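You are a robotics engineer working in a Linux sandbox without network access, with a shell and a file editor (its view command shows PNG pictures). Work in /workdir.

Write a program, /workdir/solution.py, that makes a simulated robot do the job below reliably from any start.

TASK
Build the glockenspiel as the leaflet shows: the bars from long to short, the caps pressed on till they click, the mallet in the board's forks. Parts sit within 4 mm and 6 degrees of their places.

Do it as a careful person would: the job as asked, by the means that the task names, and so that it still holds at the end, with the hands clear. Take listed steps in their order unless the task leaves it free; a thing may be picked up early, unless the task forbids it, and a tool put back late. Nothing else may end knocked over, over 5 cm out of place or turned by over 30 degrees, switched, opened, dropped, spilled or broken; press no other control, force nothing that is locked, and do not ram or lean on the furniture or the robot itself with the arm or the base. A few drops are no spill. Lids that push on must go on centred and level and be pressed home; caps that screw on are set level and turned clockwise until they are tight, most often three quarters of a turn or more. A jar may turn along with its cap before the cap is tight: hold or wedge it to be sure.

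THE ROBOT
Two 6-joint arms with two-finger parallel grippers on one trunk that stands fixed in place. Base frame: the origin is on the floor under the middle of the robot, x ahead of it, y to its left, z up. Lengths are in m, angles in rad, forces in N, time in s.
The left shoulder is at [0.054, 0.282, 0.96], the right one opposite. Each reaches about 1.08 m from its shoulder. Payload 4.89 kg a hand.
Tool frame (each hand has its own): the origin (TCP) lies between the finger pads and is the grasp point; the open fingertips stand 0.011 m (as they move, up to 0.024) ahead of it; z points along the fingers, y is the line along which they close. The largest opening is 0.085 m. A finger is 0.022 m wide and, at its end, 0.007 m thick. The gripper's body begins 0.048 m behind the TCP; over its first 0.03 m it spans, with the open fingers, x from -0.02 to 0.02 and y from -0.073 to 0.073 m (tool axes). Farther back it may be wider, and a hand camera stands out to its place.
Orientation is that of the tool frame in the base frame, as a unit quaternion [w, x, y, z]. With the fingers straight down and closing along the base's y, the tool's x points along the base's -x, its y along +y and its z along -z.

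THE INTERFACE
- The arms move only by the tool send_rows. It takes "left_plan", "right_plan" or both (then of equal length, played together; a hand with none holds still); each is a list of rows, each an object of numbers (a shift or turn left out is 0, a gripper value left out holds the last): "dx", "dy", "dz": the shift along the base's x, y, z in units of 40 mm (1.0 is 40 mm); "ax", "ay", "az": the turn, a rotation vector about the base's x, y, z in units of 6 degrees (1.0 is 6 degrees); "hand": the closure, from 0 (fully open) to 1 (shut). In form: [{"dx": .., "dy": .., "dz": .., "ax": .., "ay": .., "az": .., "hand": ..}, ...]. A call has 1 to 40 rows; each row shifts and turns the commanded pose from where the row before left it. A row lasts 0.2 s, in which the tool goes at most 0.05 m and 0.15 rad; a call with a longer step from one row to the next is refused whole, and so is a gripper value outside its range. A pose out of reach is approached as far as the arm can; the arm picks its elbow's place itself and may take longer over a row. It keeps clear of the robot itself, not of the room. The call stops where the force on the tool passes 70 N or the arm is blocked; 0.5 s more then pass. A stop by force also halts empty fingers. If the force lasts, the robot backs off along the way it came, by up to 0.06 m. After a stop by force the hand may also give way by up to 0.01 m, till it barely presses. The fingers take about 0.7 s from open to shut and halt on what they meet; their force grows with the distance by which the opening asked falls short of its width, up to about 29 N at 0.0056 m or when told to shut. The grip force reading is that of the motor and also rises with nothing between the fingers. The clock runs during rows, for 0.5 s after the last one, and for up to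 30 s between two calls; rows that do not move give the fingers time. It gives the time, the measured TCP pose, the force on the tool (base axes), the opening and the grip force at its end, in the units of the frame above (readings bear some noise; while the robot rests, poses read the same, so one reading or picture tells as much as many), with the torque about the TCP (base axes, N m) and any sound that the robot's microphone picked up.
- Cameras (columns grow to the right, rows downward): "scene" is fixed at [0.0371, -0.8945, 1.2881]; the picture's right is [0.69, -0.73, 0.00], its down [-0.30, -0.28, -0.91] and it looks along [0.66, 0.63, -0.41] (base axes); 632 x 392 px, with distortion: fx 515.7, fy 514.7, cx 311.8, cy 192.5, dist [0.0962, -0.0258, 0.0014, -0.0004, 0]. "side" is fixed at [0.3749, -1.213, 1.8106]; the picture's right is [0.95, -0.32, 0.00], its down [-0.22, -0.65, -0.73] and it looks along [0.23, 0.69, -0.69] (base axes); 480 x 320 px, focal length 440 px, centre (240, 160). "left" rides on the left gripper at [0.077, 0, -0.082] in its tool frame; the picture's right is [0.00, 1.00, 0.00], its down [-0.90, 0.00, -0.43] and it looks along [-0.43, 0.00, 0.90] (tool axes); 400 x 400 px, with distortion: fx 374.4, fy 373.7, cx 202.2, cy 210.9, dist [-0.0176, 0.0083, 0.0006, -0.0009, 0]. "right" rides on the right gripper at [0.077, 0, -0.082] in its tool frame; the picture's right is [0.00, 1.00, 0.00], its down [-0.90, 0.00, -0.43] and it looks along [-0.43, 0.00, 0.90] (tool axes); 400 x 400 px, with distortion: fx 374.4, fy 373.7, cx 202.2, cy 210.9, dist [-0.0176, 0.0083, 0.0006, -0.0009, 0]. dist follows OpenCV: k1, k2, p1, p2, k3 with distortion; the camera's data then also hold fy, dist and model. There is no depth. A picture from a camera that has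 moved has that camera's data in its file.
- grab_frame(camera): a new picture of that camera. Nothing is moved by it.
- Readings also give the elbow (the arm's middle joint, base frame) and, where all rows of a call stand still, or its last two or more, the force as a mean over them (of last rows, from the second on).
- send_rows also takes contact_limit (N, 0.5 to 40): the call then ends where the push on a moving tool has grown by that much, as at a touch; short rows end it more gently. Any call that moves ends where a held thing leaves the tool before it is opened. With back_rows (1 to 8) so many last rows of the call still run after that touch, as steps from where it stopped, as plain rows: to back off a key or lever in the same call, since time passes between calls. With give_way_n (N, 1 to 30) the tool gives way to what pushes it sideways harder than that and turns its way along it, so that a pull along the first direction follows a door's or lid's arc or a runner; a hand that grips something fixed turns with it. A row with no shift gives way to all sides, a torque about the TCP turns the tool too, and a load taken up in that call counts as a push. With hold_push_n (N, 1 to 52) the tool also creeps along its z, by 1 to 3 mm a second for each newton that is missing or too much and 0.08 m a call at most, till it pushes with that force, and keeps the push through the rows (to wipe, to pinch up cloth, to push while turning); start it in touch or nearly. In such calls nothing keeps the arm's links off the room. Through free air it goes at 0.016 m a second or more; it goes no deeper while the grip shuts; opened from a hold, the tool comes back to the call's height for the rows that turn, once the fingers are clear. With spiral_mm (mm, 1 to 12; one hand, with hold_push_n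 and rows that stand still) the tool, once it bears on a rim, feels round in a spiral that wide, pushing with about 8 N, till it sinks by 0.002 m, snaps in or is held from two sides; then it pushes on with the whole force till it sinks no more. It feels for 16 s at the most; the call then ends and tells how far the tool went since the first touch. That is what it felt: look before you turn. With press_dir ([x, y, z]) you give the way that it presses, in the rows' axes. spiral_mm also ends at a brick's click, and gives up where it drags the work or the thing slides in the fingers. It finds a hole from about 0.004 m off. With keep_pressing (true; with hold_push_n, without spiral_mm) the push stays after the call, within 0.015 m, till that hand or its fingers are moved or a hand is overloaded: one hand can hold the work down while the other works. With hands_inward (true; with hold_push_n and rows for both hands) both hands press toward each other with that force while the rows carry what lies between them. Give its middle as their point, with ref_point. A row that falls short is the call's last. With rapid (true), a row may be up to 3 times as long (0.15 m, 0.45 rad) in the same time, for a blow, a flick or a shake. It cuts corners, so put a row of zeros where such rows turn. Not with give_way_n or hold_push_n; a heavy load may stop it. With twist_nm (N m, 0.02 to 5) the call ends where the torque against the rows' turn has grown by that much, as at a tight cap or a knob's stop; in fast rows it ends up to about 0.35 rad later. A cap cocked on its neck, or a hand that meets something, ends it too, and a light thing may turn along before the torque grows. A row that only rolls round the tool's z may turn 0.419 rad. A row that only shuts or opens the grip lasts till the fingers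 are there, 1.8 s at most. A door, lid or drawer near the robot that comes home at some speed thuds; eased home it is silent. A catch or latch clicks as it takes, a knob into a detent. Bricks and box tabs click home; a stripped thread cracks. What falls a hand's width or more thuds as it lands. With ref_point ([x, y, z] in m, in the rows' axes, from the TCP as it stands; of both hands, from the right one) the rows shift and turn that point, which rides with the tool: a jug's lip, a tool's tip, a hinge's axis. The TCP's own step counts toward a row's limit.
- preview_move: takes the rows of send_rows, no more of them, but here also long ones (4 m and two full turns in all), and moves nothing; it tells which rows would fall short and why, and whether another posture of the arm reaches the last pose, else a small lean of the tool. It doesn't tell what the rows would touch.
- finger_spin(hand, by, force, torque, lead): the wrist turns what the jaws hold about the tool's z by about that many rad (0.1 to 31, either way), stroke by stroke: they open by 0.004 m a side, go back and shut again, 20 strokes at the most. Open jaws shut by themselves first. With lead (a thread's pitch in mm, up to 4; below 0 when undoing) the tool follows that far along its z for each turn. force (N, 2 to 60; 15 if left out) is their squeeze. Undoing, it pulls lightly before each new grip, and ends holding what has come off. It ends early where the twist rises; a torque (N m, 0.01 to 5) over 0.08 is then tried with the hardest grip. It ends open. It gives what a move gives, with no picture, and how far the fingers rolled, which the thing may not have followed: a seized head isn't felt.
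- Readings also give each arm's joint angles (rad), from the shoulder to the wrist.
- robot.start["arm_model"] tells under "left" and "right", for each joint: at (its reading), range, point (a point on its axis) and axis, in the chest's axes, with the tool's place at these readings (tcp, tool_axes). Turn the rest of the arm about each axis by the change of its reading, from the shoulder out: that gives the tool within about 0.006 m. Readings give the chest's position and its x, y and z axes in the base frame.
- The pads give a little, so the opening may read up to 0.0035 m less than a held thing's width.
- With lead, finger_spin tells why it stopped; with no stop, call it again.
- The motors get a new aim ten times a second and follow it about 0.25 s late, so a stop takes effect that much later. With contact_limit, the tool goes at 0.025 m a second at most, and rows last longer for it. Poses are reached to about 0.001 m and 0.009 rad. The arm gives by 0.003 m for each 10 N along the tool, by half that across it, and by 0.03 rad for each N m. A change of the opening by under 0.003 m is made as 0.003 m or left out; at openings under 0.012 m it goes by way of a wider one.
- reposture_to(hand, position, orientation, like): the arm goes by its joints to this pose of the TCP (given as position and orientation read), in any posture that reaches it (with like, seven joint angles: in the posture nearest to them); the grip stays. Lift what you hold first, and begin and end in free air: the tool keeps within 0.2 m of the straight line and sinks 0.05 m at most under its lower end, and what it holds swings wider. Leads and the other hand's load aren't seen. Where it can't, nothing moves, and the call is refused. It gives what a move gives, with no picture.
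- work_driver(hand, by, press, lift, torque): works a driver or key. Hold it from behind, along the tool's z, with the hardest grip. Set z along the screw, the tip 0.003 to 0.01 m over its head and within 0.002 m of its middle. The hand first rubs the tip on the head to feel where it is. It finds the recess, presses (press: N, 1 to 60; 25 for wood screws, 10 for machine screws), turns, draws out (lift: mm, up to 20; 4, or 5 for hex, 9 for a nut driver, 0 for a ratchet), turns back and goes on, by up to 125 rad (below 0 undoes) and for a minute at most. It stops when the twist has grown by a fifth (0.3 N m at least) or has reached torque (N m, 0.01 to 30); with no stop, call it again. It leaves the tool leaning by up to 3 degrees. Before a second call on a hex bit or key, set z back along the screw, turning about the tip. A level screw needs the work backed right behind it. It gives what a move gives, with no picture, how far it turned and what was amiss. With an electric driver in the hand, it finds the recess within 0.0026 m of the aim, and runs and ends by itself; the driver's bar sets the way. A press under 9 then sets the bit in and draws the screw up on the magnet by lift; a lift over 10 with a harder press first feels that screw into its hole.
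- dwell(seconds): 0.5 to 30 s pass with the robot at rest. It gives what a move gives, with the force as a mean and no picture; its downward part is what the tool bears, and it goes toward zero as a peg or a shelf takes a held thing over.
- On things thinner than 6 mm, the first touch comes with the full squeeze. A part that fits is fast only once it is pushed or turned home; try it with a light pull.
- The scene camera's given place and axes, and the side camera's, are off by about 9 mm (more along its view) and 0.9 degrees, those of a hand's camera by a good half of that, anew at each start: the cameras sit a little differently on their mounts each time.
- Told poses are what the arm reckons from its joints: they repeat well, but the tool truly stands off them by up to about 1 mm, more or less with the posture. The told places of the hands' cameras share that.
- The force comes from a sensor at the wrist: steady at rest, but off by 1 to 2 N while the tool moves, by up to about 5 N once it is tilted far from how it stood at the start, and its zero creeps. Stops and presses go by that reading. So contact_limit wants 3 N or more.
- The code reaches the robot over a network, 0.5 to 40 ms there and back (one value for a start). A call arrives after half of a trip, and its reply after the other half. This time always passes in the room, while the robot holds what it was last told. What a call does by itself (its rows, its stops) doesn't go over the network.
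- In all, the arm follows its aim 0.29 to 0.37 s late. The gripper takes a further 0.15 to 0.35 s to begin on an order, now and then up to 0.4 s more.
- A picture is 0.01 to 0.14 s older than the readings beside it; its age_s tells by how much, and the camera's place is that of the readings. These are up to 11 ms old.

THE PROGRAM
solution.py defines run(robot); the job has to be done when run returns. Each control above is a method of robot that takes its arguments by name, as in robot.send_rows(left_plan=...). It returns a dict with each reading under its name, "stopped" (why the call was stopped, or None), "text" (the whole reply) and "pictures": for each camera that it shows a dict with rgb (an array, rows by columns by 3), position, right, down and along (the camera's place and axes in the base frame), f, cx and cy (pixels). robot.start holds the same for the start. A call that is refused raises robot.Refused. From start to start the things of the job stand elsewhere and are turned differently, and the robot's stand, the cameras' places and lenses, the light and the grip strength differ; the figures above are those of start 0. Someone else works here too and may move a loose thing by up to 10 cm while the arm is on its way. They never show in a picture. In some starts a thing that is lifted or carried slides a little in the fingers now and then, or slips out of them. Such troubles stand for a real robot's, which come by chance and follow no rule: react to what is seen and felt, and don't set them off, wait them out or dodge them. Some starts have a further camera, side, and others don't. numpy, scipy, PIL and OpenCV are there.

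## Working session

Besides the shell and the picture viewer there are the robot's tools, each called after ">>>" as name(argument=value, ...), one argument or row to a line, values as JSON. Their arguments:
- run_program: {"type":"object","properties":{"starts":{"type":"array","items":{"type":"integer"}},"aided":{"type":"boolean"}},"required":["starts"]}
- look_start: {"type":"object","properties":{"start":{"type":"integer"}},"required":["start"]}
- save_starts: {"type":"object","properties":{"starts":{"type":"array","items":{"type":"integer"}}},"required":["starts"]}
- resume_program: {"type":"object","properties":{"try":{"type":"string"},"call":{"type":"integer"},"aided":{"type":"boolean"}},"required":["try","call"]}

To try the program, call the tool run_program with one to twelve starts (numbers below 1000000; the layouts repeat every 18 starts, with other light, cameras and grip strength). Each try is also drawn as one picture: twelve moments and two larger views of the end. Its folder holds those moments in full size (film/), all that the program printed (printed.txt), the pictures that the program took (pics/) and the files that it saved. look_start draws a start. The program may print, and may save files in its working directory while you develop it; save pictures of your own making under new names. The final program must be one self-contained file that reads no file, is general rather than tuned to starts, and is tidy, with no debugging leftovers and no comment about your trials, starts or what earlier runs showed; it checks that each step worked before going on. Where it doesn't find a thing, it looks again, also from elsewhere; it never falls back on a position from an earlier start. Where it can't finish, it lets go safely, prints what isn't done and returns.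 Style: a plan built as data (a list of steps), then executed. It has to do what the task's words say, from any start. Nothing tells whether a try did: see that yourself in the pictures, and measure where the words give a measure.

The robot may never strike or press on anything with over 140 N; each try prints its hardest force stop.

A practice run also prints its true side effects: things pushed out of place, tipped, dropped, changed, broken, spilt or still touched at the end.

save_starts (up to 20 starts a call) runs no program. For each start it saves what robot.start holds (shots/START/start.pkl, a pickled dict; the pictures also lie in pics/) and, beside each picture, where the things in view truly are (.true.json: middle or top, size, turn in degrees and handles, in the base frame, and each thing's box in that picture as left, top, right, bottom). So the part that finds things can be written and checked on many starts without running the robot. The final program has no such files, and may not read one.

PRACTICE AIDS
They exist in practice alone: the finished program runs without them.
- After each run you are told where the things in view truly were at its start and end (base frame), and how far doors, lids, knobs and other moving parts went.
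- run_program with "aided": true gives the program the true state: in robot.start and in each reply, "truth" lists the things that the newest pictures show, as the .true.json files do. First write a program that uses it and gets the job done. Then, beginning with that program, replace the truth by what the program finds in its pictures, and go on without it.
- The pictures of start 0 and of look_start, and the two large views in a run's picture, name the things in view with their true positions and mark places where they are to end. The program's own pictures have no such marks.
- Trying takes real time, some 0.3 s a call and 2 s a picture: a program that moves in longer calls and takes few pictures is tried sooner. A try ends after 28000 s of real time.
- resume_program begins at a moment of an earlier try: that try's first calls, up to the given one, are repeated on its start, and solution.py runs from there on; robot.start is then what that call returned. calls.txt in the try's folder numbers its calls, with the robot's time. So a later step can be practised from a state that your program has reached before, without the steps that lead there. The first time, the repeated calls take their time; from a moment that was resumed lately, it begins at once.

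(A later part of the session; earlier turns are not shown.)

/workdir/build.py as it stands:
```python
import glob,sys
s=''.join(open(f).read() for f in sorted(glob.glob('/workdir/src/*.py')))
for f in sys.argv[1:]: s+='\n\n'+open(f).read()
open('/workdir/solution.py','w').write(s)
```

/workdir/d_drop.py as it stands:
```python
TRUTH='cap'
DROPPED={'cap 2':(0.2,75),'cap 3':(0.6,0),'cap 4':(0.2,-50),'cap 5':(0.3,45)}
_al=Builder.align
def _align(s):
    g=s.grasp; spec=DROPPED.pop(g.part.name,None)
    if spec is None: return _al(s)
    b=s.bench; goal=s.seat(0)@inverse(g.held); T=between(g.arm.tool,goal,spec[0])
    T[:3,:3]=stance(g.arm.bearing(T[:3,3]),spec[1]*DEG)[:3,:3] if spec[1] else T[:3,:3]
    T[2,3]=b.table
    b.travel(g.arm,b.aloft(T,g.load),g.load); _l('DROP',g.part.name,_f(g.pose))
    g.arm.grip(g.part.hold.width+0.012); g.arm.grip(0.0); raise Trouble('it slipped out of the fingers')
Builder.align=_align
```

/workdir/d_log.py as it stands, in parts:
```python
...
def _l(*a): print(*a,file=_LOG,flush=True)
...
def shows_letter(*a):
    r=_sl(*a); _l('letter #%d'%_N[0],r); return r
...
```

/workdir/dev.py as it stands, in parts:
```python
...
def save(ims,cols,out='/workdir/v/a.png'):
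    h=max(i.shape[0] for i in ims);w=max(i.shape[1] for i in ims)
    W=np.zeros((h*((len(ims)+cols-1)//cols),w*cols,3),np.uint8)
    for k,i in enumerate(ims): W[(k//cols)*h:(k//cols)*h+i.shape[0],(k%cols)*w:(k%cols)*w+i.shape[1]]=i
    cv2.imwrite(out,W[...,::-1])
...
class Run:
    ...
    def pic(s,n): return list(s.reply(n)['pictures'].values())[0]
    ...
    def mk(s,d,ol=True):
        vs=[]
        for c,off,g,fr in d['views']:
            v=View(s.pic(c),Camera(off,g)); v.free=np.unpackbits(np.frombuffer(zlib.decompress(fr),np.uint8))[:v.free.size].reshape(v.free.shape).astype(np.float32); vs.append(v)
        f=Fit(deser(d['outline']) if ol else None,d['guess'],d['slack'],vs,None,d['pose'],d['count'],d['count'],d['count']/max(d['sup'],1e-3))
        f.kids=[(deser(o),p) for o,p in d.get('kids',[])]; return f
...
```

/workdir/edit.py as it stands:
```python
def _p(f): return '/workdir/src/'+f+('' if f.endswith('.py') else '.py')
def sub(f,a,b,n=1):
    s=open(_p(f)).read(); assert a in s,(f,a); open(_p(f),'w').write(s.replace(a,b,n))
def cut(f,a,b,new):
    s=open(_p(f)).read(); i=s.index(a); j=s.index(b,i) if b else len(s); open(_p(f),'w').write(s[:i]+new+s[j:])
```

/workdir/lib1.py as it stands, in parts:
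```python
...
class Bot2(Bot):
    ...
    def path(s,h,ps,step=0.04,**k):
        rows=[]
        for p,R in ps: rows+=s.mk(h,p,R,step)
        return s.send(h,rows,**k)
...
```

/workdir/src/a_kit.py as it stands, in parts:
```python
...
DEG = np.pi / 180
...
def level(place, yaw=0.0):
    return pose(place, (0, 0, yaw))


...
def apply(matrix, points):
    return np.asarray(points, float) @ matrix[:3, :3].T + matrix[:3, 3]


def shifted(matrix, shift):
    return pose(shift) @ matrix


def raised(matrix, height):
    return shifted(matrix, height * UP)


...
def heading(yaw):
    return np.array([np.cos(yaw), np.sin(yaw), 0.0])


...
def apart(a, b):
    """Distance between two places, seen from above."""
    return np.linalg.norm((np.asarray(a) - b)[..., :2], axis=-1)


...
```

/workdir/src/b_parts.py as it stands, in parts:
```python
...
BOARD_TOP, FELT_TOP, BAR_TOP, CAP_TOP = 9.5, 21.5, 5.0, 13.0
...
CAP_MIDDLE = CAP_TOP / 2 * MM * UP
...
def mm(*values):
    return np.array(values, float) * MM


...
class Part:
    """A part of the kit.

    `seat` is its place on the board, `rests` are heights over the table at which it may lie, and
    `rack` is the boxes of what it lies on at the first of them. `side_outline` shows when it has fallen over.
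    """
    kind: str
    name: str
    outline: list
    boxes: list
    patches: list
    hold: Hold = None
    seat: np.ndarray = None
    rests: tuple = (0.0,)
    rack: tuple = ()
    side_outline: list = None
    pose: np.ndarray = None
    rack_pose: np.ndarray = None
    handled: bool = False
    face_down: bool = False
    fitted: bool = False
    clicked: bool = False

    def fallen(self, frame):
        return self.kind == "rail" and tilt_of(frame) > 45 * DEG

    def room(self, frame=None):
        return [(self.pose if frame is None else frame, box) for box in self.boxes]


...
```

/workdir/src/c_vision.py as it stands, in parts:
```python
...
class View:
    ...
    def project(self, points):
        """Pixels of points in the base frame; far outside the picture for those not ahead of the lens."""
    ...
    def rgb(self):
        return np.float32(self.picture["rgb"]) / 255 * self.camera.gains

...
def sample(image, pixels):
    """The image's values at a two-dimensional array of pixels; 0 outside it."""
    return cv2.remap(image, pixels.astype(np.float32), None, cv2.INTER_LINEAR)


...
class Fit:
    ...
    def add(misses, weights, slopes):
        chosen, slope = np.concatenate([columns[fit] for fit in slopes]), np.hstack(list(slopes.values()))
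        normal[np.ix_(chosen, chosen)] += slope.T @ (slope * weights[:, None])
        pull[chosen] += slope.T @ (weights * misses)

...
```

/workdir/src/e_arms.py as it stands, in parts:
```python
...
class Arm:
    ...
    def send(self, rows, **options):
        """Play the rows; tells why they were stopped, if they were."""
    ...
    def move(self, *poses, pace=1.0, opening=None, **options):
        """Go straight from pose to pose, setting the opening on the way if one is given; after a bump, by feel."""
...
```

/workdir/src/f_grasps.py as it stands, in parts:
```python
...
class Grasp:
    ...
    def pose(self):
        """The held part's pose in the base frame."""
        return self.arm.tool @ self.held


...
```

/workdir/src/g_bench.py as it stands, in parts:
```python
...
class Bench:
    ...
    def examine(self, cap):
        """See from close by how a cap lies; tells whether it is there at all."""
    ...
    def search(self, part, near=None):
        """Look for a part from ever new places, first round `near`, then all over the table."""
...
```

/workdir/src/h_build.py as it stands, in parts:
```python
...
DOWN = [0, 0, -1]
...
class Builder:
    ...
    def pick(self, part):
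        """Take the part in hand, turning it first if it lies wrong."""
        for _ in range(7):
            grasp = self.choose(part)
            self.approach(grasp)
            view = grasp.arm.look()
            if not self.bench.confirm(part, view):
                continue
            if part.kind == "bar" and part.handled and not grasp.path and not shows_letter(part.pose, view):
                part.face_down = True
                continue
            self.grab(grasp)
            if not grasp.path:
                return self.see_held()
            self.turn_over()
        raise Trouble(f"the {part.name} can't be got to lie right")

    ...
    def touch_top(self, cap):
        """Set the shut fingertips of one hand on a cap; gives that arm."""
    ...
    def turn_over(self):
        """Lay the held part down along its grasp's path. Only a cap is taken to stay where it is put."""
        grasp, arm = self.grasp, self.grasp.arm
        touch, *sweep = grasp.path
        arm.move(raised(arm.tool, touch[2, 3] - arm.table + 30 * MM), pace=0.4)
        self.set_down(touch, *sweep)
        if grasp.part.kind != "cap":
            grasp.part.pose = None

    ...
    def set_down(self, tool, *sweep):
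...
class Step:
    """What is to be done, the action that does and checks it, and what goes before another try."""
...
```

```bash
cd /workdir && sed -n '/STEP fit the orange/,$p' runs/028_start101/log.txt | grep "turning\|letter\|TROUBLE\|plan \|set_down\|STEP\|real" | cut -c1-170
```

```text
STEP fit the orange bar after #101
turning orange bar (875.7 272.4 731.7|y-1.0 t0.0) [0. 0. 1.] left pick (809.0 273.6 758.1|y179.0 t145.0) drop (674.9 -121.3 855.8|y-88.9 t115.0) (672.5 1.2 746.7|y-88.9 t
   #110 set_down l n1 {'contact_limit': 5.0} t412 [ 674.9 -121.1  858.5] F [3.8, 0.2, 0.1] w24.8 the force on the tool changed   
   #111 set_down l n36 {'contact_limit': 25.0} t420 [672.9   0.9 746.4] F [-0.7, 0.1, 0.9] w24.8   
plan orange bar (673.5 -72.4 718.5|y90.9 t0.2) right lean 15 cant -0 x 1 open 41 turns 0 0 0.2s
letter #123 False
turning orange bar (674.2 -73.1 719.7|y91.1 t0.0) [ 0. -0.  1.] right pick (675.5 -139.8 746.0|y91.1 t145.0) drop (923.2 -195.3 855.8|y-148.9 t115.0) (818.3 -258.6 746.7|
   #131 set_down r n1 {'contact_limit': 5.0} t466 [ 922.9 -195.5  856.3] F [0.9, 1.3, 1.8] w24.8   
   #132 set_down r n36 {'contact_limit': 25.0} t474 [ 819.3 -259.   745.2] F [0.0, 0.6, 1.3] w24.8   
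plan orange bar (880.1 -222.0 718.8|y31.4 t0.9) right lean 15 cant -0 x -56 open 41 turns 0 0 0.6s
letter #143 True
STEP clear the hands after #161
real 297 cpu 37
```

```bash
cd /workdir && python3 - <<'E'
from edit import *
sub('b_parts','''    face_down: bool = False
''','''    face_down: bool = False
    flips: int = 0
''')
sub('h_build','''            if part.kind == "bar" and part.handled and not grasp.path and not shows_letter(part.pose, view):
''','''            in_doubt = part.kind == "bar" and part.handled and part.flips < 2 and not grasp.path
            if in_doubt and not shows_letter(part.pose, view):
''')
sub('h_build','''        self.set_down(touch, *sweep)
''','''        self.set_down(touch, *sweep)
        grasp.part.flips += bool(sweep)
''')
E
sed -n 30,80p dev.py; cat retrack.py | head -30
```

```text
def deser(o): return [globals()[n](**{k:(deser(v) if k=='outline' else list(zip(*v)) if k=='hiders' else v) for k,v in d.items()}) for n,d in o]
class Run:
    def __init__(s,name):
        s.dir=sorted(glob.glob('/workdir/runs/%s*'%name))[0]; s.start,s.rec=pickle.load(open(s.dir+'/rec.pkl','rb'))
        s.fits=pickle.load(open(s.dir+'/fits.pkl','rb')) if os.path.exists(s.dir+'/fits.pkl') else []
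        ps=sorted([f for f in glob.glob(s.dir+'/pics/*.png') if not os.path.basename(f).startswith('000_')],key=lambda f:int(os.path.basename(f).split('_')[0]))
        gs=[i+1 for i,c in enumerate(s.rec) if c[2]['pictures']]; s.png=dict(zip(gs,ps[-len(gs):]))
    def reply(s,n):
        r=dict(s.rec[n-1][2]); r['pictures']={c:dict(p,rgb=cv2.imread(s.png[n])[...,::-1].copy()) for c,p in r['pictures'].items()}; return r
    def pic(s,n): return list(s.reply(n)['pictures'].values())[0]
    def fit(s,n,who=None,k=-1):
        d=[f for f in s.fits if f['n']==n and (who is None or f['who']==who)][k]; return s.mk(d)
    def mk(s,d,ol=True):
        vs=[]
        for c,off,g,fr in d['views']:
            v=View(s.pic(c),Camera(off,g)); v.free=np.unpackbits(np.frombuffer(zlib.decompress(fr),np.uint8))[:v.free.size].reshape(v.free.shape).astype(np.float32); vs.append(v)
        f=Fit(deser(d['outline']) if ol else None,d['guess'],d['slack'],vs,None,d['pose'],d['count'],d['count'],d['count']/max(d['sup'],1e-3))
        f.kids=[(deser(o),p) for o,p in d.get('kids',[])]; return f
class Fake:
    Refused=KeyError
    def __init__(s,run): s.run=run; s.n=0; s.start=run.start
    def __getattr__(s,name):
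        def call(**k):
            s.n+=1
            if s.n>len(s.run.rec) or s.run.rec[s.n-1][0]!=name: raise StopIteration('replay diverged at %d'%s.n)
            return s.run.reply(s.n)
        return call
@dataclass
class Disc:
    centre: tuple
    radius: float
    cue: str = "dark"
    def edges(self, eye): yield arc(np.array(self.centre), self.radius, self.cue)
from dev import *
class FR:
    def __init__(s,st): s.start=st
def bench_at(R,n):
    """bench in the state of the step in which call n lies"""
    S=pickle.load(open(R.dir+'/states.pkl','rb')); st=max((s for s in S.values() if s['n']<n),key=lambda s:s['n'])
    b=Bench(FR(R.start))
    for p,(po,fi,cl,ra) in zip([b.board]+b.parts,st['parts']): p.pose,p.fitted,p.clicked,p.rack_pose=po,fi,cl,ra
    for a,(off,g,t,base,m) in zip(b.arms,st['arms']): a.camera.offset,a.camera.gains,a.table=off,g,t
    b.leaflet=st['leaflet']; b.stands=st['stands']; return b
def prepared(R,d):
    b=bench_at(R,d['n']); f=R.mk(d,False); side=[k for k in R.rec[d['n']-1][2]['pictures']]
    b.busy=b.arms[0 if side==['left'] else 1]
    b.board.pose=d['guess']
    for p,(o,po) in zip(b.parts,d['kids']): p.pose,p.fitted=po,True
    return b,f.views
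```

```bash
cd /workdir && sed -i 's/for p,(po,fi,cl,ra) in zip/for p,(po,fi,cl,ra,*_) in zip/' retrack.py && cat > t51.py <<'E'
from dev import *
def score(bar_pose, view):
    grid = mm(*[[(x, y, BAR_TOP) for x in np.arange(-9, 9.1, 0.5)] for y in np.arange(-7, 7.1, 0.5)])
    white = sample(view.rgb.min(2), view.project(apply(bar_pose, grid)))
    strokes = cv2.morphologyEx(np.log(white + 0.05), cv2.MORPH_TOPHAT, np.ones((9, 9)))
    return np.percentile(strokes, 92), np.median(white)
out=[]
for d in sorted(glob.glob('runs/02[2-8]*')):
    try: R=Run(os.path.basename(d))
    except Exception as e: continue
    seen=set()
    for f in R.fits:
        if f['who']=='confirm' and 'bar' in f['name'] and f['sup']>0.65 and f['n'] not in seen:
            seen.add(f['n']); F=R.mk(f,False); out.append((*score(F.pose,F.views[0]),d[5:],f['n'],f['name']))
out.sort(); print(len(out))
for o in out[:22]: print('%.2f %.2f'%o[:2],*o[2:])
E
python3 t51.py
```

```text
192
0.00 0.84 028_start101 62 red bar
0.02 0.34 028_start101 23 red bar
0.02 0.33 028_start101 60 red bar
0.04 0.19 028_start101 26 red bar
0.05 0.12 025_start5 184 red bar
0.05 0.14 028_start101 125 orange bar
0.06 0.13 025_start4 202 red bar
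0.07 0.09 028_start101 123 orange bar
0.28 0.71 024_start16 248 pink bar
0.32 0.69 026_start102 253 pink bar
0.38 0.58 024_start16 149 yellow bar
0.45 0.57 026_start100 269 pink bar
0.46 0.55 024_start15 325 pink bar
0.49 0.53 026_start107 228 pink bar
0.49 0.49 026_start105 261 pink bar
0.49 0.36 025_start2 358 pink bar
0.50 0.20 025_start1 507 yellow bar
0.50 0.40 026_start109 254 pink bar
0.50 0.31 025_start2 321 pink bar
0.50 0.52 024_start10 140 yellow bar
0.51 0.52 026_start106 230 pink bar
0.52 0.38 026_start104 227 pink bar
```

```bash
cd /workdir && sed -i "s/^TRUTH='cap'/_WATCH.add('cap')/" d_drop.py && python3 mkresume.py 026_start102 "fit the cap 1" 10 d_drop.py
```

```text
026_start102 call 268
```

>>> resume_program(
  try="026_start102",
  call=268,
  aided=true,
)

```text
start 102: the program ran to its end; ended at 1216 s after 487 calls; force stops 0; side effects: none; picture: runs/029_start102/film.png
truly, at the start (base frame, m): glockenspiel board middle [0.809, -0.048, 0.735], turned 95.0 degrees; red felted rail middle [0.753, -0.268, 0.739], turned 2.0 degrees; green felted rail middle [0.738, -0.308, 0.736], turned 2.0 degrees; red bar middle [0.655, 0.279, 0.734], turned -79.0 degrees; orange bar middle [0.846, 0.213, 0.734], turned -84.0 degrees; yellow bar middle [0.676, 0.171, 0.734], turned -79.0 degrees; green bar middle [0.834, 0.322, 0.734], turned -84.0 degrees; teal bar middle [0.852, 0.158, 0.734], turned -84.0 degrees; blue bar middle [0.644, 0.333, 0.734], turned -79.0 degrees; purple bar middle [0.84, 0.268, 0.734], turned -84.0 degrees; pink bar middle [0.665, 0.225, 0.734], turned -79.0 degrees; mallet middle [0.589, 0.005, 0.741], turned -91.0 degrees; pin cap middle [0.918, -0.404, 0.726], turned 25.0 degrees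; pin cap middle [0.767, -0.402, 0.726], turned -8.0 degrees; pin cap middle [0.651, -0.447, 0.726], turned 152.0 degrees; pin cap middle [0.774, -0.364, 0.726], turned -13.0 degrees
truly, at the end (base frame, m): glockenspiel board middle [0.809, -0.046, 0.735], turned 95.0 degrees; red felted rail middle [0.754, -0.05, 0.748], turned 92.0 degrees; green felted rail middle [0.829, -0.044, 0.745], turned 98.0 degrees; red bar middle [0.8, -0.158, 0.753], turned -85.0 degrees; orange bar middle [0.797, -0.127, 0.753], turned -85.0 degrees; yellow bar middle [0.795, -0.094, 0.753], turned -85.0 degrees; green bar middle [0.792, -0.064, 0.753], turned -85.0 degrees; teal bar middle [0.791, -0.031, 0.753], turned -87.0 degrees; blue bar middle [0.788, 0.001, 0.753], turned -86.0 degrees; purple bar middle [0.785, 0.033, 0.753], turned -86.0 degrees; pink bar middle [0.781, 0.064, 0.753], turned -86.0 degrees; mallet middle [0.589, 0.005, 0.741], turned -91.0 degrees; pin cap middle [0.918, -0.404, 0.726], turned 25.0 degrees; pin cap middle [0.756, -0.098, 0.763], turned 57.0 degrees; pin cap middle [0.651, -0.447, 0.726], turned 152.0 degrees; pin cap middle [0.757, -0.13, 0.763], turned -38.0 degrees
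Trying to fit the cap 2: it slipped out of the fingers.
Trying to fit the cap 3: it slipped out of the fingers.
Leaving a cap for later: a fallen cap couldn't be stood up.
Trying to fit the cap 4: it slipped out of the fingers.
Trying to fit the cap 5: it slipped out of the fingers.
```

```bash
cd /workdir && grep "turning\|letter\|TROUBLE\|plan \|set_down\|STEP\|real\|DROP\|examined\|hole_end\|way_out\|Error" runs/029_start102/log.txt | cut -c1-230
```

```text
STEP fit the cap 1 after #0
plan cap 1 (610.5 -221.8 718.4|y0.0 t0.0) right lean 5 cant -0 x -1 open 29 turns 0 300 0.2s
STEP press cap 1 home after #20
STEP fit the cap 2 after #24
plan cap 2 (772.9 -363.8 718.4|y0.0 t0.0) right lean 5 cant -0 x -1 open 29 turns 30 315 0.2s
DROP cap 2 (795.0 -315.2 860.2|y8.7 t69.6)
TROUBLE #35 it slipped out of the fingers
examined #65 (573.1 -534.6 718.4|y0.0 t0.0) 0.43 False
hole_end (624.7 -233.4 725.6|y-90.0 t90.0) [-0. -1. -0.]
examined #73 (622.7 -240.2 719.1|y-0.0 t0.0) 0.94 True
turning cap 8 (624.7 -233.4 725.6|y-90.0 t90.0) [-0. -1. -0.] right pick (624.7 -256.1 743.1|y90.0 t125.0) drop (632.3 -358.2 746.6|y176.6 t145.0) (632.3 -358.2 746.6|y176.6 t145.0) -> (649.8 -359.2 723.9|y176.6 t0.0) 0.3s
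   #81 set_down r n1 {'contact_limit': 5.0} t522 [ 632.7 -358.   747.1] F [-1.8, -2.9, 0.2] w13.1   
hole_end (649.0 -359.5 719.1|y0.0 t0.0) [0. 0. 1.]
examined #90 (650.4 -358.7 724.4|y176.6 t0.6) 1.00 True
plan cap 8 (649.0 -359.5 719.1|y0.0 t0.0) right lean 5 cant -0 x -1 open 29 turns 0 300 0.2s
plan cap 2 (649.0 -359.5 719.1|y0.0 t0.0) right lean 5 cant -0 x -1 open 29 turns 0 315 0.2s
STEP press cap 2 home after #106
STEP fit the cap 3 after #110
plan cap 3 (960.4 -320.6 718.4|y0.0 t0.0) right lean 5 cant -0 x -1 open 29 turns 0 315 0.3s
DROP cap 3 (838.2 -189.5 781.6|y29.8 t0.2)
TROUBLE #121 it slipped out of the fingers
hole_end (835.2 -190.3 735.1|y180.0 t90.0) [-1.  0. -0.]
examined #155 (828.3 -190.3 728.6|y-0.0 t0.0) 0.91 True
turning NONE cap 8 (835.2 -190.3 735.1|y180.0 t90.0) 968 0.1s
way_out [ 829. -190.  735.] [-39. -10.   0.]
examined #168 (832.8 -112.2 755.1|y-0.0 t0.0) 0.38 False
hole_end (835.4 -186.6 735.1|y180.0 t90.0) [-1.  0. -0.]
examined #176 (827.2 -186.5 728.6|y0.0 t0.0) 0.84 True
turning NONE cap 8 (835.4 -186.6 735.1|y180.0 t90.0) 968 0.1s
way_out [ 829. -187.  735.] [-35. -20.   0.]
hole_end (834.7 -182.3 735.1|y-165.0 t90.0) [-0.97 -0.26 -0.  ]
examined #191 (826.9 -184.0 728.6|y0.0 t0.0) 0.80 True
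turning NONE cap 8 (834.7 -182.3 735.1|y-165.0 t90.0) 968 0.1s
way_out [ 828. -184.  735.] [-28. -28.   0.]
hole_end (835.6 -187.6 735.1|y165.0 t90.0) [-0.97  0.26  0.  ]
examined #204 (832.6 -177.6 728.6|y-0.0 t0.0) 0.90 True
turning NONE cap 8 (835.6 -187.6 735.1|y165.0 t90.0) 968 0.1s
way_out [ 829. -186.  735.] [-35. -20.   0.]
hole_end (835.8 -186.7 735.1|y165.0 t90.0) [-0.97  0.26  0.  ]
examined #217 (822.7 -180.6 728.6|y0.0 t0.0) 0.84 True
turning NONE cap 8 (835.8 -186.7 735.1|y165.0 t90.0) 968 0.1s
way_out [ 829. -185.  735.] [-35. -20.   0.]
hole_end (836.6 -181.9 735.1|y180.0 t90.0) [-1.  0. -0.]
examined #230 (832.1 -173.9 728.6|y0.0 t0.0) 0.84 True
turning NONE cap 8 (836.6 -181.9 735.1|y180.0 t90.0) 968 0.1s
way_out [ 830. -182.  735.] [-28. -28.   0.]
hole_end (834.9 -190.8 735.1|y165.0 t90.0) [-0.97  0.26  0.  ]
examined #245 (827.9 -188.1 728.6|y0.0 t0.0) 0.91 True
turning NONE cap 8 (834.9 -190.8 735.1|y165.0 t90.0) 968 0.1s
way_out [ 829. -189.  735.] [-39. -10.   0.]
TROUBLE #249 a fallen cap couldn't be stood up
plan cap 3 (765.7 -401.1 718.4|y0.0 t0.0) right lean 5 cant -0 x -1 open 29 turns 345 315 0.3s
STEP press cap 3 home after #266
STEP fit the cap 4 after #270
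plan cap 4 (568.4 -360.8 718.4|y0.0 t0.0) right lean 5 cant -0 x -1 open 29 turns 345 315 0.2s
DROP cap 4 (584.4 -307.4 787.8|y12.9 t54.6)
TROUBLE #281 it slipped out of the fingers
hole_end (835.1 -191.5 735.1|y165.0 t90.0) [-0.97  0.26  0.  ]
examined #313 (828.4 -188.8 727.9|y-0.0 t0.0) 0.89 True
turning NONE cap 7 (835.1 -191.5 735.1|y165.0 t90.0) 956 0.1s
way_out [ 829. -190.  735.] [-39. -10.   0.]
hole_end (832.6 -198.1 735.1|y150.0 t90.0) [-0.87  0.5   0.  ]
examined #326 (826.2 -194.4 728.6|y-0.0 t0.0) 0.93 True
turning cap 7 (832.6 -198.1 735.1|y150.0 t90.0) [-0.87  0.5   0.  ] right pick (827.0 -194.8 753.8|y-120.0 t180.0) drop (655.0 -279.1 744.6|y-93.4 t180.0) (655.0 -279.1 744.6|y-93.4 t180.0) -> (661.5 -279.4 725.9|y176.6 t90.0) 0.3
   #333 set_down r n1 {'contact_limit': 5.0} t954 [ 655.1 -278.6  744.7] F [-0.5, 0.4, 0.7] w13.1   
hole_end (661.4 -279.5 725.6|y165.0 t90.0) [-0.97  0.26  0.  ]
examined #342 (660.4 -278.3 726.1|y-175.0 t89.9) 0.88 True
turning cap 7 (661.4 -279.5 725.6|y165.0 t90.0) [-0.97  0.26  0.  ] right pick (644.9 -275.1 746.3|y165.0 t145.0) drop (659.6 -377.4 743.4|y116.6 t125.0) (659.6 -377.4 743.4|y116.6 t125.0) -> (650.3 -358.9 726.3|y116.6 t0.0) 0.7s
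   #350 set_down r n1 {'contact_limit': 5.0} t985 [ 659.1 -377.5  742.9] F [-2.2, 1.3, -0.1] w13.7   
hole_end (652.9 -357.4 719.1|y0.0 t0.0) [0. 0. 1.]
examined #359 (650.2 -359.2 725.0|y116.7 t0.3) 1.00 True
plan cap 7 (652.9 -357.4 719.1|y0.0 t0.0) right lean 5 cant -0 x -1 open 29 turns 0 300 0.3s
hole_end (721.7 -278.1 725.6|y-165.0 t90.0) [-0.97 -0.26 -0.  ]
examined #365 (714.7 -279.2 718.4|y-0.0 t0.0) 0.94 True
turning cap 8 (721.7 -278.1 725.6|y-165.0 t90.0) [-0.97 -0.26 -0.  ] right pick (705.1 -282.6 746.3|y-165.0 t145.0) drop (672.3 -290.4 743.4|y146.6 t125.0) (672.3 -290.4 743.4|y146.6 t125.0) -> (655.0 -279.1 726.3|y-33.4 t0.0) 0.7
   #373 set_down r n1 {'contact_limit': 5.0} t1034 [ 672.4 -290.7  743.8] F [-0.1, 3.0, -2.0] w12.8   
hole_end (653.3 -282.0 719.1|y0.0 t0.0) [0. 0. 1.]
examined #382 (655.2 -280.2 726.5|y-33.2 t0.0) 1.00 True
plan cap 8 (653.3 -282.0 719.1|y0.0 t0.0) right lean 5 cant -0 x -1 open 29 turns 0 300 0.3s
plan cap 4 (653.3 -282.0 719.1|y0.0 t0.0) right lean 5 cant -0 x -1 open 29 turns 0 315 0.3s
STEP press cap 4 home after #397
STEP fit the cap 5 after #401
plan cap 5 (652.9 -357.4 719.1|y0.0 t0.0) right lean 5 cant -0 x -1 open 29 turns 0 345 0.3s
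DROP cap 5 (699.6 -256.8 789.5|y14.6 t40.0)
TROUBLE #412 it slipped out of the fingers
hole_end (658.0 -274.7 725.6|y30.0 t90.0) [0.87 0.5  0.  ]
examined #446 (662.7 -270.7 719.1|y-0.0 t0.0) 0.95 True
turning cap 8 (658.0 -274.7 725.6|y30.0 t90.0) [0.87 0.5  0.  ] right pick (675.5 -264.6 745.1|y-150.0 t135.0) drop (636.4 -348.1 746.6|y146.8 t145.0) (636.4 -348.1 746.6|y146.8 t145.0) -> (649.4 -356.7 723.4|y-33.2 t10.0) 0.5s
   #454 set_down r n1 {'contact_limit': 5.0} t1163 [ 637.2 -347.3  746.8] F [-0.9, -2.2, -1.4] w13.1   
hole_end (648.0 -354.5 719.1|y0.0 t0.0) [0. 0. 1.]
examined #463 (650.7 -356.2 723.4|y-33.6 t10.2) 1.00 True
plan cap 8 (648.0 -354.5 719.1|y0.0 t0.0) right lean 5 cant -0 x -1 open 29 turns 0 300 0.3s
plan cap 5 (648.0 -354.5 719.1|y0.0 t0.0) right lean 5 cant -0 x -1 open 29 turns 0 315 0.3s
STEP press cap 5 home after #480
STEP clear the hands after #484
real 783 cpu 88
```

```bash
cd /workdir && sed -n '/examined #155/,/examined #191/p' runs/029_start102/log.txt | grep -v "fit cand\|fit exam\|travel r" | cut -c1-230; cat > t52.py <<'E'
from dev import *
R=Run('029_start102')
ims=[]
for n in (151,153,155,172,174,176):
    ims.append(cv2.resize(R.pic(n)['rgb'],None,fx=1.3,fy=1.3))
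save(ims,3)
E
python3 t52.py
```

```text
examined #155 (828.3 -190.3 728.6|y-0.0 t0.0) 0.91 True
turning NONE cap 8 (835.2 -190.3 735.1|y180.0 t90.0) 968 0.1s
way_out [ 829. -190.  735.] [-39. -10.   0.]
   #157 touch_top r n1 {'contact_limit': 5.0} t640 [ 828.9 -189.6  765.1] F [-0.8, -0.2, 1.1] w0.0 the force on the tool changed   
   #158 draw_out r n13 {'hold_push_n': 3.0, 'press_dir': [0, 0, -1]} t643 [ 789.7 -200.4  759.4] F [-0.6, -0.4, 0.1] w0.0   
   #159 draw_out r n3  t645 [ 790.  -200.6  799.5] F [-1.3, -0.4, 0.1] w0.0   
examined #168 (832.8 -112.2 755.1|y-0.0 t0.0) 0.38 False
hole_end (835.4 -186.6 735.1|y180.0 t90.0) [-1.  0. -0.]
examined #176 (827.2 -186.5 728.6|y0.0 t0.0) 0.84 True
turning NONE cap 8 (835.4 -186.6 735.1|y180.0 t90.0) 968 0.1s
way_out [ 829. -187.  735.] [-35. -20.   0.]
   #178 touch_top r n1 {'contact_limit': 5.0} t677 [ 826.5 -187.5  768.3] F [-2.1, -2.0, 1.0] w0.0 the force on the tool changed   
   #179 draw_out r n13 {'hold_push_n': 3.0, 'press_dir': [0, 0, -1]} t680 [ 791.5 -206.8  758.7] F [-1.9, -2.6, 1.1] w0.0   
   #180 draw_out r n3  t682 [ 791.5 -207.1  798.8] F [-2.0, -2.3, 0.6] w0.0   
hole_end (834.7 -182.3 735.1|y-165.0 t90.0) [-0.97 -0.26 -0.  ]
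examined #191 (826.9 -184.0 728.6|y0.0 t0.0) 0.80 True
```

View /workdir/v/a.png

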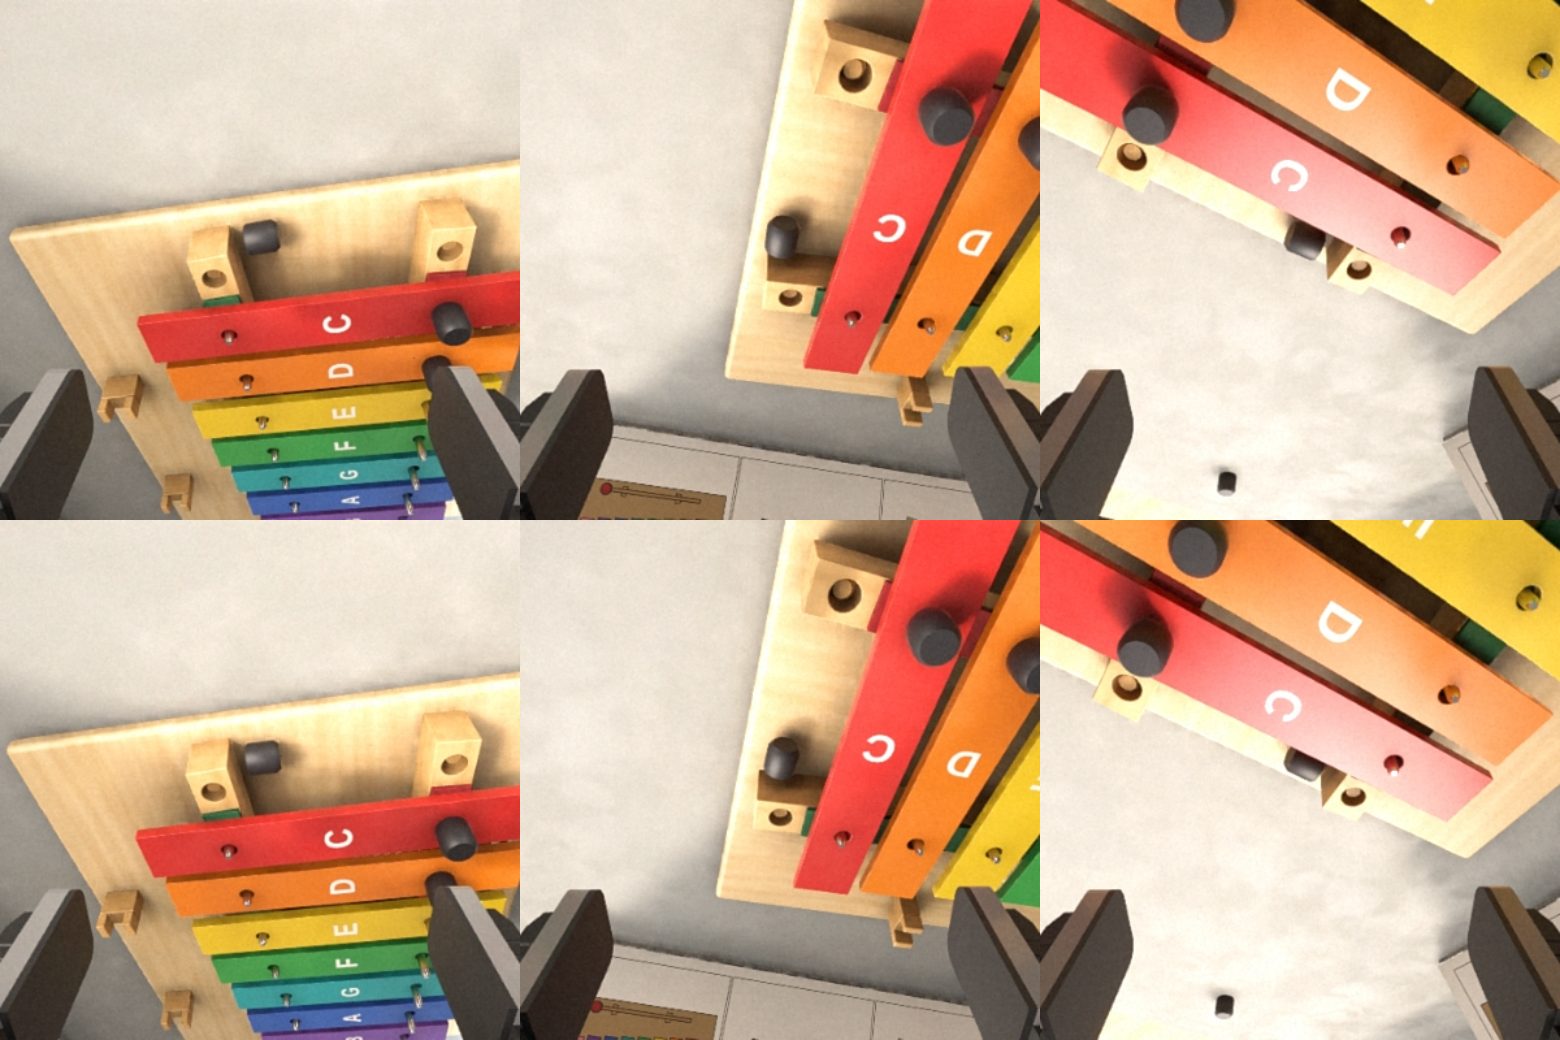

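```bash
cd /workdir; for f in $(grep -l "way_out" runs/*/log.txt); do echo == $f; grep -B3 -A40 "way_out" $f | grep "way_out\|draw_out r n1[0-9]\|draw_out l n1[0-9]\|hole_end\|touch_top.*n1 " | cut -c1-170 | head -12; done
```

```text
== runs/023_start8/log.txt
hole_end (862.5 -78.6 728.1|y0.0 t0.0) [0. 0. 1.]
way_out [863. -79. 735.] [-10. -39.   0.]
   #10 touch_top r n1 {'contact_limit': 5.0} t2072 [862.8 -79.  766. ] F [1.3, -0.5, 0.7] w0.0 the force on the tool changed   
   #11 draw_out r n13 {'hold_push_n': 3.0, 'press_dir': [0, 0, -1]} t2075 [ 852.9 -118.1  760.2] F [0.8, 0.3, -0.2] w0.0   
hole_end (833.3 -123.5 726.3|y30.0 t90.0) [0.87 0.5  0.  ]
hole_end (707.9 -139.0 726.3|y120.0 t90.0) [-0.5   0.87  0.  ]
== runs/029_start102/log.txt
hole_end (835.2 -190.3 735.1|y180.0 t90.0) [-1.  0. -0.]
way_out [ 829. -190.  735.] [-39. -10.   0.]
   #157 touch_top r n1 {'contact_limit': 5.0} t640 [ 828.9 -189.6  765.1] F [-0.8, -0.2, 1.1] w0.0 the force on the tool changed   
   #158 draw_out r n13 {'hold_push_n': 3.0, 'press_dir': [0, 0, -1]} t643 [ 789.7 -200.4  759.4] F [-0.6, -0.4, 0.1] w0.0   
hole_end (835.4 -186.6 735.1|y180.0 t90.0) [-1.  0. -0.]
way_out [ 829. -187.  735.] [-35. -20.   0.]
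   #178 touch_top r n1 {'contact_limit': 5.0} t677 [ 826.5 -187.5  768.3] F [-2.1, -2.0, 1.0] w0.0 the force on the tool changed   
   #179 draw_out r n13 {'hold_push_n': 3.0, 'press_dir': [0, 0, -1]} t680 [ 791.5 -206.8  758.7] F [-1.9, -2.6, 1.1] w0.0   
hole_end (834.7 -182.3 735.1|y-165.0 t90.0) [-0.97 -0.26 -0.  ]
way_out [ 828. -184.  735.] [-28. -28.   0.]
   #193 touch_top r n1 {'contact_limit': 5.0} t703 [ 822.6 -190.4  766.5] F [-3.4, -2.5, 2.2] w0.0 the force on the tool changed   
   #194 draw_out r n13 {'hold_push_n': 3.0, 'press_dir': [0, 0, -1]} t707 [ 794.2 -219.   760.6] F [-3.3, -2.2, 0.9] w0.0   
```

```bash
cd /workdir && for f in $(grep -l "left the tool\|isn't in the hand" runs/*/log.txt); do n=$(grep -n "left the tool\|isn't in the hand" $f | head -3 | cut -d: -f1); for k in $n; do echo "$(dirname $f | cut -d/ -f2) $(head -$k $f | grep STEP | tail -1 | cut -c6-24) | prev $(head -$((k-1)) $f | grep '^   #' | tail -1 | cut -c4-60) | $(sed -n ${k}p $f | cut -c4-62) | seat/landing: $(tail -n +$k $f | grep -m1 'hole_end' | cut -c9-50)"; done; done
```

```text
013_start18  | prev #311 pick l n1  t472 [ 636.  -263.2  746.9] F [-0.7, 0.1, | UBLE #311 the cap 1 isn't in the hand | seat/landing: 
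014_start18 fit the cap 2 after | prev #39 pick r n1  t487 [ 875.4 -365.1  748.5] F [-1.0, 0.1,  | UBLE #39 the cap 2 isn't in the hand | seat/landing: 
015_start18 fit the cap 2 after | prev #27 pick r n1  t439 [ 874.8 -365.5  747.5] F [-0.8, 0.4,  | UBLE #27 the cap 2 isn't in the hand | seat/landing: 
018_start9 fit the red bar aft | prev #215 travel l n3  t339 [975.   41.1 825.7] F [0.4, 1.2, - | UBLE #215 the red bar isn't in the hand | seat/landing: 
018_start9 fit the red bar aft | prev #264 lower l n1 {'contact_limit': 5.0} t435 [977.3  41.   | UBLE #264 the red bar isn't in the hand | seat/landing: 
020_start6 fit the cap 1 after | prev #269 travel r n4  t396 [ 888.2 -125.5  810.4] F [-0.8, 0. | #270 travel r n15  t398 [877.9 -46.8 816.2] F [-0.7, 0.0, 0 | seat/landing: 
020_start6 fit the cap 1 after | prev #270 travel r n15  t398 [877.9 -46.8 816.2] F [-0.7, 0.0, | UBLE #270 the right arm didn't get through (stopped in row  | seat/landing: 
020_start8 fit the pink bar af | prev #265 pick l n1  t371 [705.7 324.3 754.9] F [0.0, -0.4, 0. | #267 travel l n3  t373 [705.2 324.4 806.6] F [-0.1, -0.1, - | seat/landing: 
020_start8 fit the pink bar af | prev #268 travel l n19  t377 [853.3 -46.2 824.8] F [0.2, 0.0,  | UBLE #268 the pink bar isn't in the hand | seat/landing: 
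022_start8 fit the cap 3 after | prev #127 travel l n4  t739 [ 710.7 -170.8  807.8] F [-0.5, -0 | #128 travel l n17  t741 [803.2 -27.4 820.5] F [0.0, 0.2, 0. | seat/landing:  (816.2 -75.0 741.7|y-137.2 t133.6) [-0.72
022_start8 fit the cap 3 after | prev #213 grab l n1  t880 [ 726.7 -211.5  746.5] F [-0.5, 0.4, | #215 travel l n4  t882 [ 726.5 -211.4  809.4] F [-0.2, 0.1, | seat/landing:  (771.8 -249.5 726.7|y38.4 t90.0) [0.6 0.8
023_start8 fit the cap 8 after | prev #152 travel r n4  t2337 [1092.6 -269.6  810.8] F [0.2, 0. | #153 travel r n15  t2340 [923.1 -93.  829.9] F [0.2, 0.4, - | seat/landing:  (729.5 -211.9 719.8|y0.0 t0.0) [0. 0. 1.]
024_start10 fit the cap 7 after | prev #388 travel r n4  t542 [ 708.4 -467.5  809.4] F [0.2, 0.1 | #389 travel r n15  t544 [ 777.3 -333.8  820.5] F [0.1, -0.2 | seat/landing:  (837.7 -513.0 725.8|y120.0 t90.0) [-0.5  
024_start16 fit the cap 4 after | prev #332 grab r n1  t484 [ 979.7 -326.6  747.4] F [-0.1, 0.1, | #334 travel r n4  t485 [ 979.5 -326.5  809.4] F [-0.2, -0.1 | seat/landing:  (1031.8 -343.3 719.3|y0.0 t0.0) [0. 0. 1.
024_start25 fit the cap 2 after | prev #419 grab r n1  t562 [ 932.1 -122.5  749.1] F [1.0, 1.0,  | #421 travel r n4  t564 [ 932.8 -122.7  810.9] F [0.5, 0.9,  | seat/landing:  (938.9 -116.1 726.2|y-15.0 t90.0) [ 0.97 
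025_start1 fit the orange bar  | prev #204 grab l n1 {'contact_limit': 5.0} t342 [825.7 221.2 7 | #205 grab l n1  t343 [825.8 221.1 752.7] F [0.5, 1.1, -0.2] | seat/landing: 
026_start100 fit the teal bar af | prev #183 travel l n3  t267 [857.1 148.  807.6] F [-0.3, -0.5, | #184 travel l n13  t267 [856.3 143.6 807.7] F [-0.3, -0.1,  | seat/landing: 
026_start103 fit the red rail af | prev #66 travel l n4  t126 [ 741.8 -156.1  811.8] F [-0.5, 0.3 | #67 travel l n19  t128 [770.4 -58.9 830.2] F [0.1, 0.0, -0. | seat/landing: 
026_start104 fit the cap 5 after | prev #333 travel r n4  t486 [ 701.  -385.8  809.7] F [-0.4, 0. | #334 travel r n21  t489 [ 762.8 -217.2  820.9] F [0.2, 0.0, | seat/landing:  (731.2 -291.5 726.8|y45.0 t90.0) [0.71 0.
```

```bash
cd /workdir && cat > d_wipe.py <<'E'
def _truthcap(b,near):
    arm=b.busy; r=b.robot.grab_frame(camera='scene'); T=[t for t in r['truth'] if t['name']=='pin cap']
    t=min(T,key=lambda t:apart(np.array(t['centre']),near)); return np.array(t['centre']),t['tilt']
def _wipes(s):
    b=s.bench; cap=min(b.caps,key=lambda c:apart(c.pose[:3,3],np.array([0.774,-0.364,0])))
    for force,mode,pace in [(3,0,.08),(8,0,.08),(3,0,.08),(8,0,.08),(3,90,.08),(8,90,.08),(3,45,.08),(15,0,.04),(3,90,.04)]:
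        if not b.examine(cap): b.search(cap,s.left_at)
        mid=apply(cap.pose,CAP_MIDDLE); top=cap.pose[:3,2]; lying=abs(top[2])<0.5
        d=heading((np.arctan2(top[1],top[0]) if lying else 1.5)+mode*DEG)
        if d@(np.array([0.80,-0.31,0.72])-mid)<0: d=-d
        arm=s.touch_top(cap); p0=_truthcap(b,mid)
        arm.send([{}]*3,hold_push_n=force,press_dir=DOWN)
        arm.move(shifted(arm.tool,0.03*d),pace=pace,hold_push_n=force,press_dir=DOWN)
        arm.move(raised(arm.tool,0.04),pace=0.4); p1=_truthcap(b,mid)
        _l('WIPE',force,mode,pace,'lying',lying,'tilt',p0[1],p1[1],'moved along %.0f across %.0f'%((p1[0]-p0[0])@d*1000,np.cross(d,p1[0]-p0[0])[2]*1000))
        cap.pose=level((*p1[0][:2],b.table)); s.left_at=p1[0]
def make_plan(bench,builder): return [Step('wipes',_wipes,(builder,))]
E
python3 mkresume.py 026_start102 "fit the cap 1" 10 d_wipe.py
```

```text
026_start102 call 268
```

>>> resume_program(
  try="026_start102",
  call=268,
  aided=true,
)

```text
start 102: the program ran to its end; ended at 436 s after 28 calls; force stops 0; side effects: none; picture: runs/030_start102/film.png
truly, at the start (base frame, m): glockenspiel board middle [0.809, -0.048, 0.735], turned 95.0 degrees; red felted rail middle [0.753, -0.268, 0.739], turned 2.0 degrees; green felted rail middle [0.738, -0.308, 0.736], turned 2.0 degrees; red bar middle [0.655, 0.279, 0.734], turned -79.0 degrees; orange bar middle [0.846, 0.213, 0.734], turned -84.0 degrees; yellow bar middle [0.676, 0.171, 0.734], turned -79.0 degrees; green bar middle [0.834, 0.322, 0.734], turned -84.0 degrees; teal bar middle [0.852, 0.158, 0.734], turned -84.0 degrees; blue bar middle [0.644, 0.333, 0.734], turned -79.0 degrees; purple bar middle [0.84, 0.268, 0.734], turned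 -84.0 degrees; pink bar middle [0.665, 0.225, 0.734], turned -79.0 degrees; mallet middle [0.589, 0.005, 0.741], turned -91.0 degrees; pin cap middle [0.918, -0.404, 0.726], turned 25.0 degrees; pin cap middle [0.767, -0.402, 0.726], turned -8.0 degrees; pin cap middle [0.651, -0.447, 0.726], turned 152.0 degrees; pin cap middle [0.774, -0.364, 0.726], turned -13.0 degrees
truly, at the end (base frame, m): 
t)
    ~~~~~~~~~~~^^^^^^^^^^^^^^^
  File "solution.py", line 2164, in _wipes
    arm.move(raised(arm.tool,0.04),pace=0.4); p1=_truthcap(b,mid)
                                                 ~~~~~~~~~^^^^^^^
  File "solution.py", line 2153, in _truthcap
    t=min(T,key=lambda t:apart(np.array(t['centre']),near)); return np.array(t['centre']),t['tilt']
ValueError: min() iterable argument is empty
```

```bash
cd /workdir && grep "WIPE\|_wipes\|touch_top\|Error\|TROUBLE" runs/030_start102/log.txt | grep -v "n3  t" | cut -c1-170
```

```text
   #9 touch_top r n1 {'contact_limit': 5.0} t409 [ 774.1 -365.   756.7] F [-1.1, 0.0, 0.9] w0.0 the force on the tool changed   
   #11 _wipes r n3 {'hold_push_n': 3, 'press_dir': [0, 0, -1]} t411 [ 774.1 -365.   756.7] F [-1.8, -0.5, 2.6] w0.0   
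   #12 _wipes r n10 {'hold_push_n': 3, 'press_dir': [0, 0, -1]} t413 [ 775.5 -334.8  756.4] F [-1.2, -0.2, 0.6] w0.0   
WIPE 3 0 0.08 lying False tilt 0 90 moved along 24 across 1
   #23 touch_top r n1 {'contact_limit': 5.0} t431 [ 775.8 -339.7  756.2] F [-0.8, -0.6, 2.1] w0.0 the force on the tool changed   
   #25 _wipes r n3 {'hold_push_n': 8, 'press_dir': [0, 0, -1]} t432 [ 776.  -339.7  756.2] F [-1.8, -0.8, 7.2] w0.0   
   #26 _wipes r n10 {'hold_push_n': 8, 'press_dir': [0, 0, -1]} t435 [ 775.8 -309.7  749.7] F [-0.8, 0.2, 0.3] w0.0   
  File "solution.py", line 2164, in _wipes
ValueError: min() iterable argument is empty
```

```bash
cd /workdir && cat > d_wipe.py <<'E'
def _wipes(s):
    b=s.bench; cap=min(b.caps,key=lambda c:apart(c.pose[:3,3],np.array([0.774,-0.364,0]))); b.examine(cap)
    for force,mode,pace in [(3,0,.08),(8,0,.08),(3,0,.08),(3,90,.08),(8,90,.08),(3,45,.08),(15,0,.04),(8,45,.08)]:
        mid=apply(cap.pose,CAP_MIDDLE); top=cap.pose[:3,2]; lying=abs(top[2])<0.5
        d=heading((np.arctan2(top[1],top[0]) if lying else 1.5)+mode*DEG)
        if d@(np.array([0.80,-0.31,0.72])-mid)<0: d=-d
        arm=s.touch_top(cap)
        arm.send([{}]*3,hold_push_n=force,press_dir=DOWN)
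        arm.move(shifted(arm.tool,0.03*d),pace=pace,hold_push_n=force,press_dir=DOWN)
        arm.move(raised(arm.tool,0.04),pace=0.4); cap.pose=None; b.search(cap,mid); m=apply(cap.pose,CAP_MIDDLE)-mid
        _l('WIPE',force,mode,pace,'lying',lying,'dir %.0f'%np.degrees(np.arctan2(d[1],d[0])),'moved along %.0f across %.0f'%(m@d*1000,np.cross(d,m)[2]*1000),np.round(cap.pose[:3,2],1))
def make_plan(bench,builder): return [Step('wipes',_wipes,(builder,))]
E
python3 mkresume.py 026_start102 "fit the cap 1" 10 d_wipe.py
```

```text
026_start102 call 268
```

>>> resume_program(
  try="026_start102",
  call=268,
)

```text
start 102: the program ran to its end; ended at 602 s after 121 calls; force stops 0; side effects: none; picture: runs/031_start102/film.png
truly, at the start (base frame, m): glockenspiel board middle [0.809, -0.048, 0.735], turned 95.0 degrees; red felted rail middle [0.753, -0.268, 0.739], turned 2.0 degrees; green felted rail middle [0.738, -0.308, 0.736], turned 2.0 degrees; red bar middle [0.655, 0.279, 0.734], turned -79.0 degrees; orange bar middle [0.846, 0.213, 0.734], turned -84.0 degrees; yellow bar middle [0.676, 0.171, 0.734], turned -79.0 degrees; green bar middle [0.834, 0.322, 0.734], turned -84.0 degrees; teal bar middle [0.852, 0.158, 0.734], turned -84.0 degrees; blue bar middle [0.644, 0.333, 0.734], turned -79.0 degrees; purple bar middle [0.84, 0.268, 0.734], turned -84.0 degrees; pink bar middle [0.665, 0.225, 0.734], turned -79.0 degrees; mallet middle [0.589, 0.005, 0.741], turned -91.0 degrees; pin cap middle [0.918, -0.404, 0.726], turned 25.0 degrees; pin cap middle [0.767, -0.402, 0.726], turned -8.0 degrees; pin cap middle [0.651, -0.447, 0.726], turned 152.0 degrees; pin cap middle [0.774, -0.364, 0.726], turned -13.0 degrees
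truly, at the end (base frame, m): glockenspiel board middle [0.809, -0.048, 0.735], turned 95.0 degrees; red felted rail middle [0.754, -0.052, 0.748], turned 91.0 degrees; green felted rail middle [0.828, -0.046, 0.745], turned 98.0 degrees; red bar middle [0.8, -0.161, 0.753], turned -85.0 degrees; orange bar middle [0.798, -0.13, 0.753], turned -85.0 degrees; yellow bar middle [0.795, -0.097, 0.753], turned -85.0 degrees; green bar middle [0.793, -0.066, 0.753], turned -85.0 degrees; teal bar middle [0.789, -0.035, 0.753], turned -85.0 degrees; blue bar middle [0.787, -0.002, 0.753], turned -85.0 degrees; purple bar middle [0.784, 0.03, 0.753], turned -85.0 degrees; pink bar middle [0.782, 0.062, 0.753], turned -86.0 degrees; mallet middle [0.589, 0.005, 0.741], turned -91.0 degrees; pin cap middle [0.918, -0.404, 0.726], turned 25.0 degrees; pin cap middle [0.767, -0.402, 0.726], turned -8.0 degrees; pin cap middle [0.651, -0.447, 0.726], turned 152.0 degrees; pin cap middle [0.8, -0.301, 0.726], turned -7.0 degrees
```

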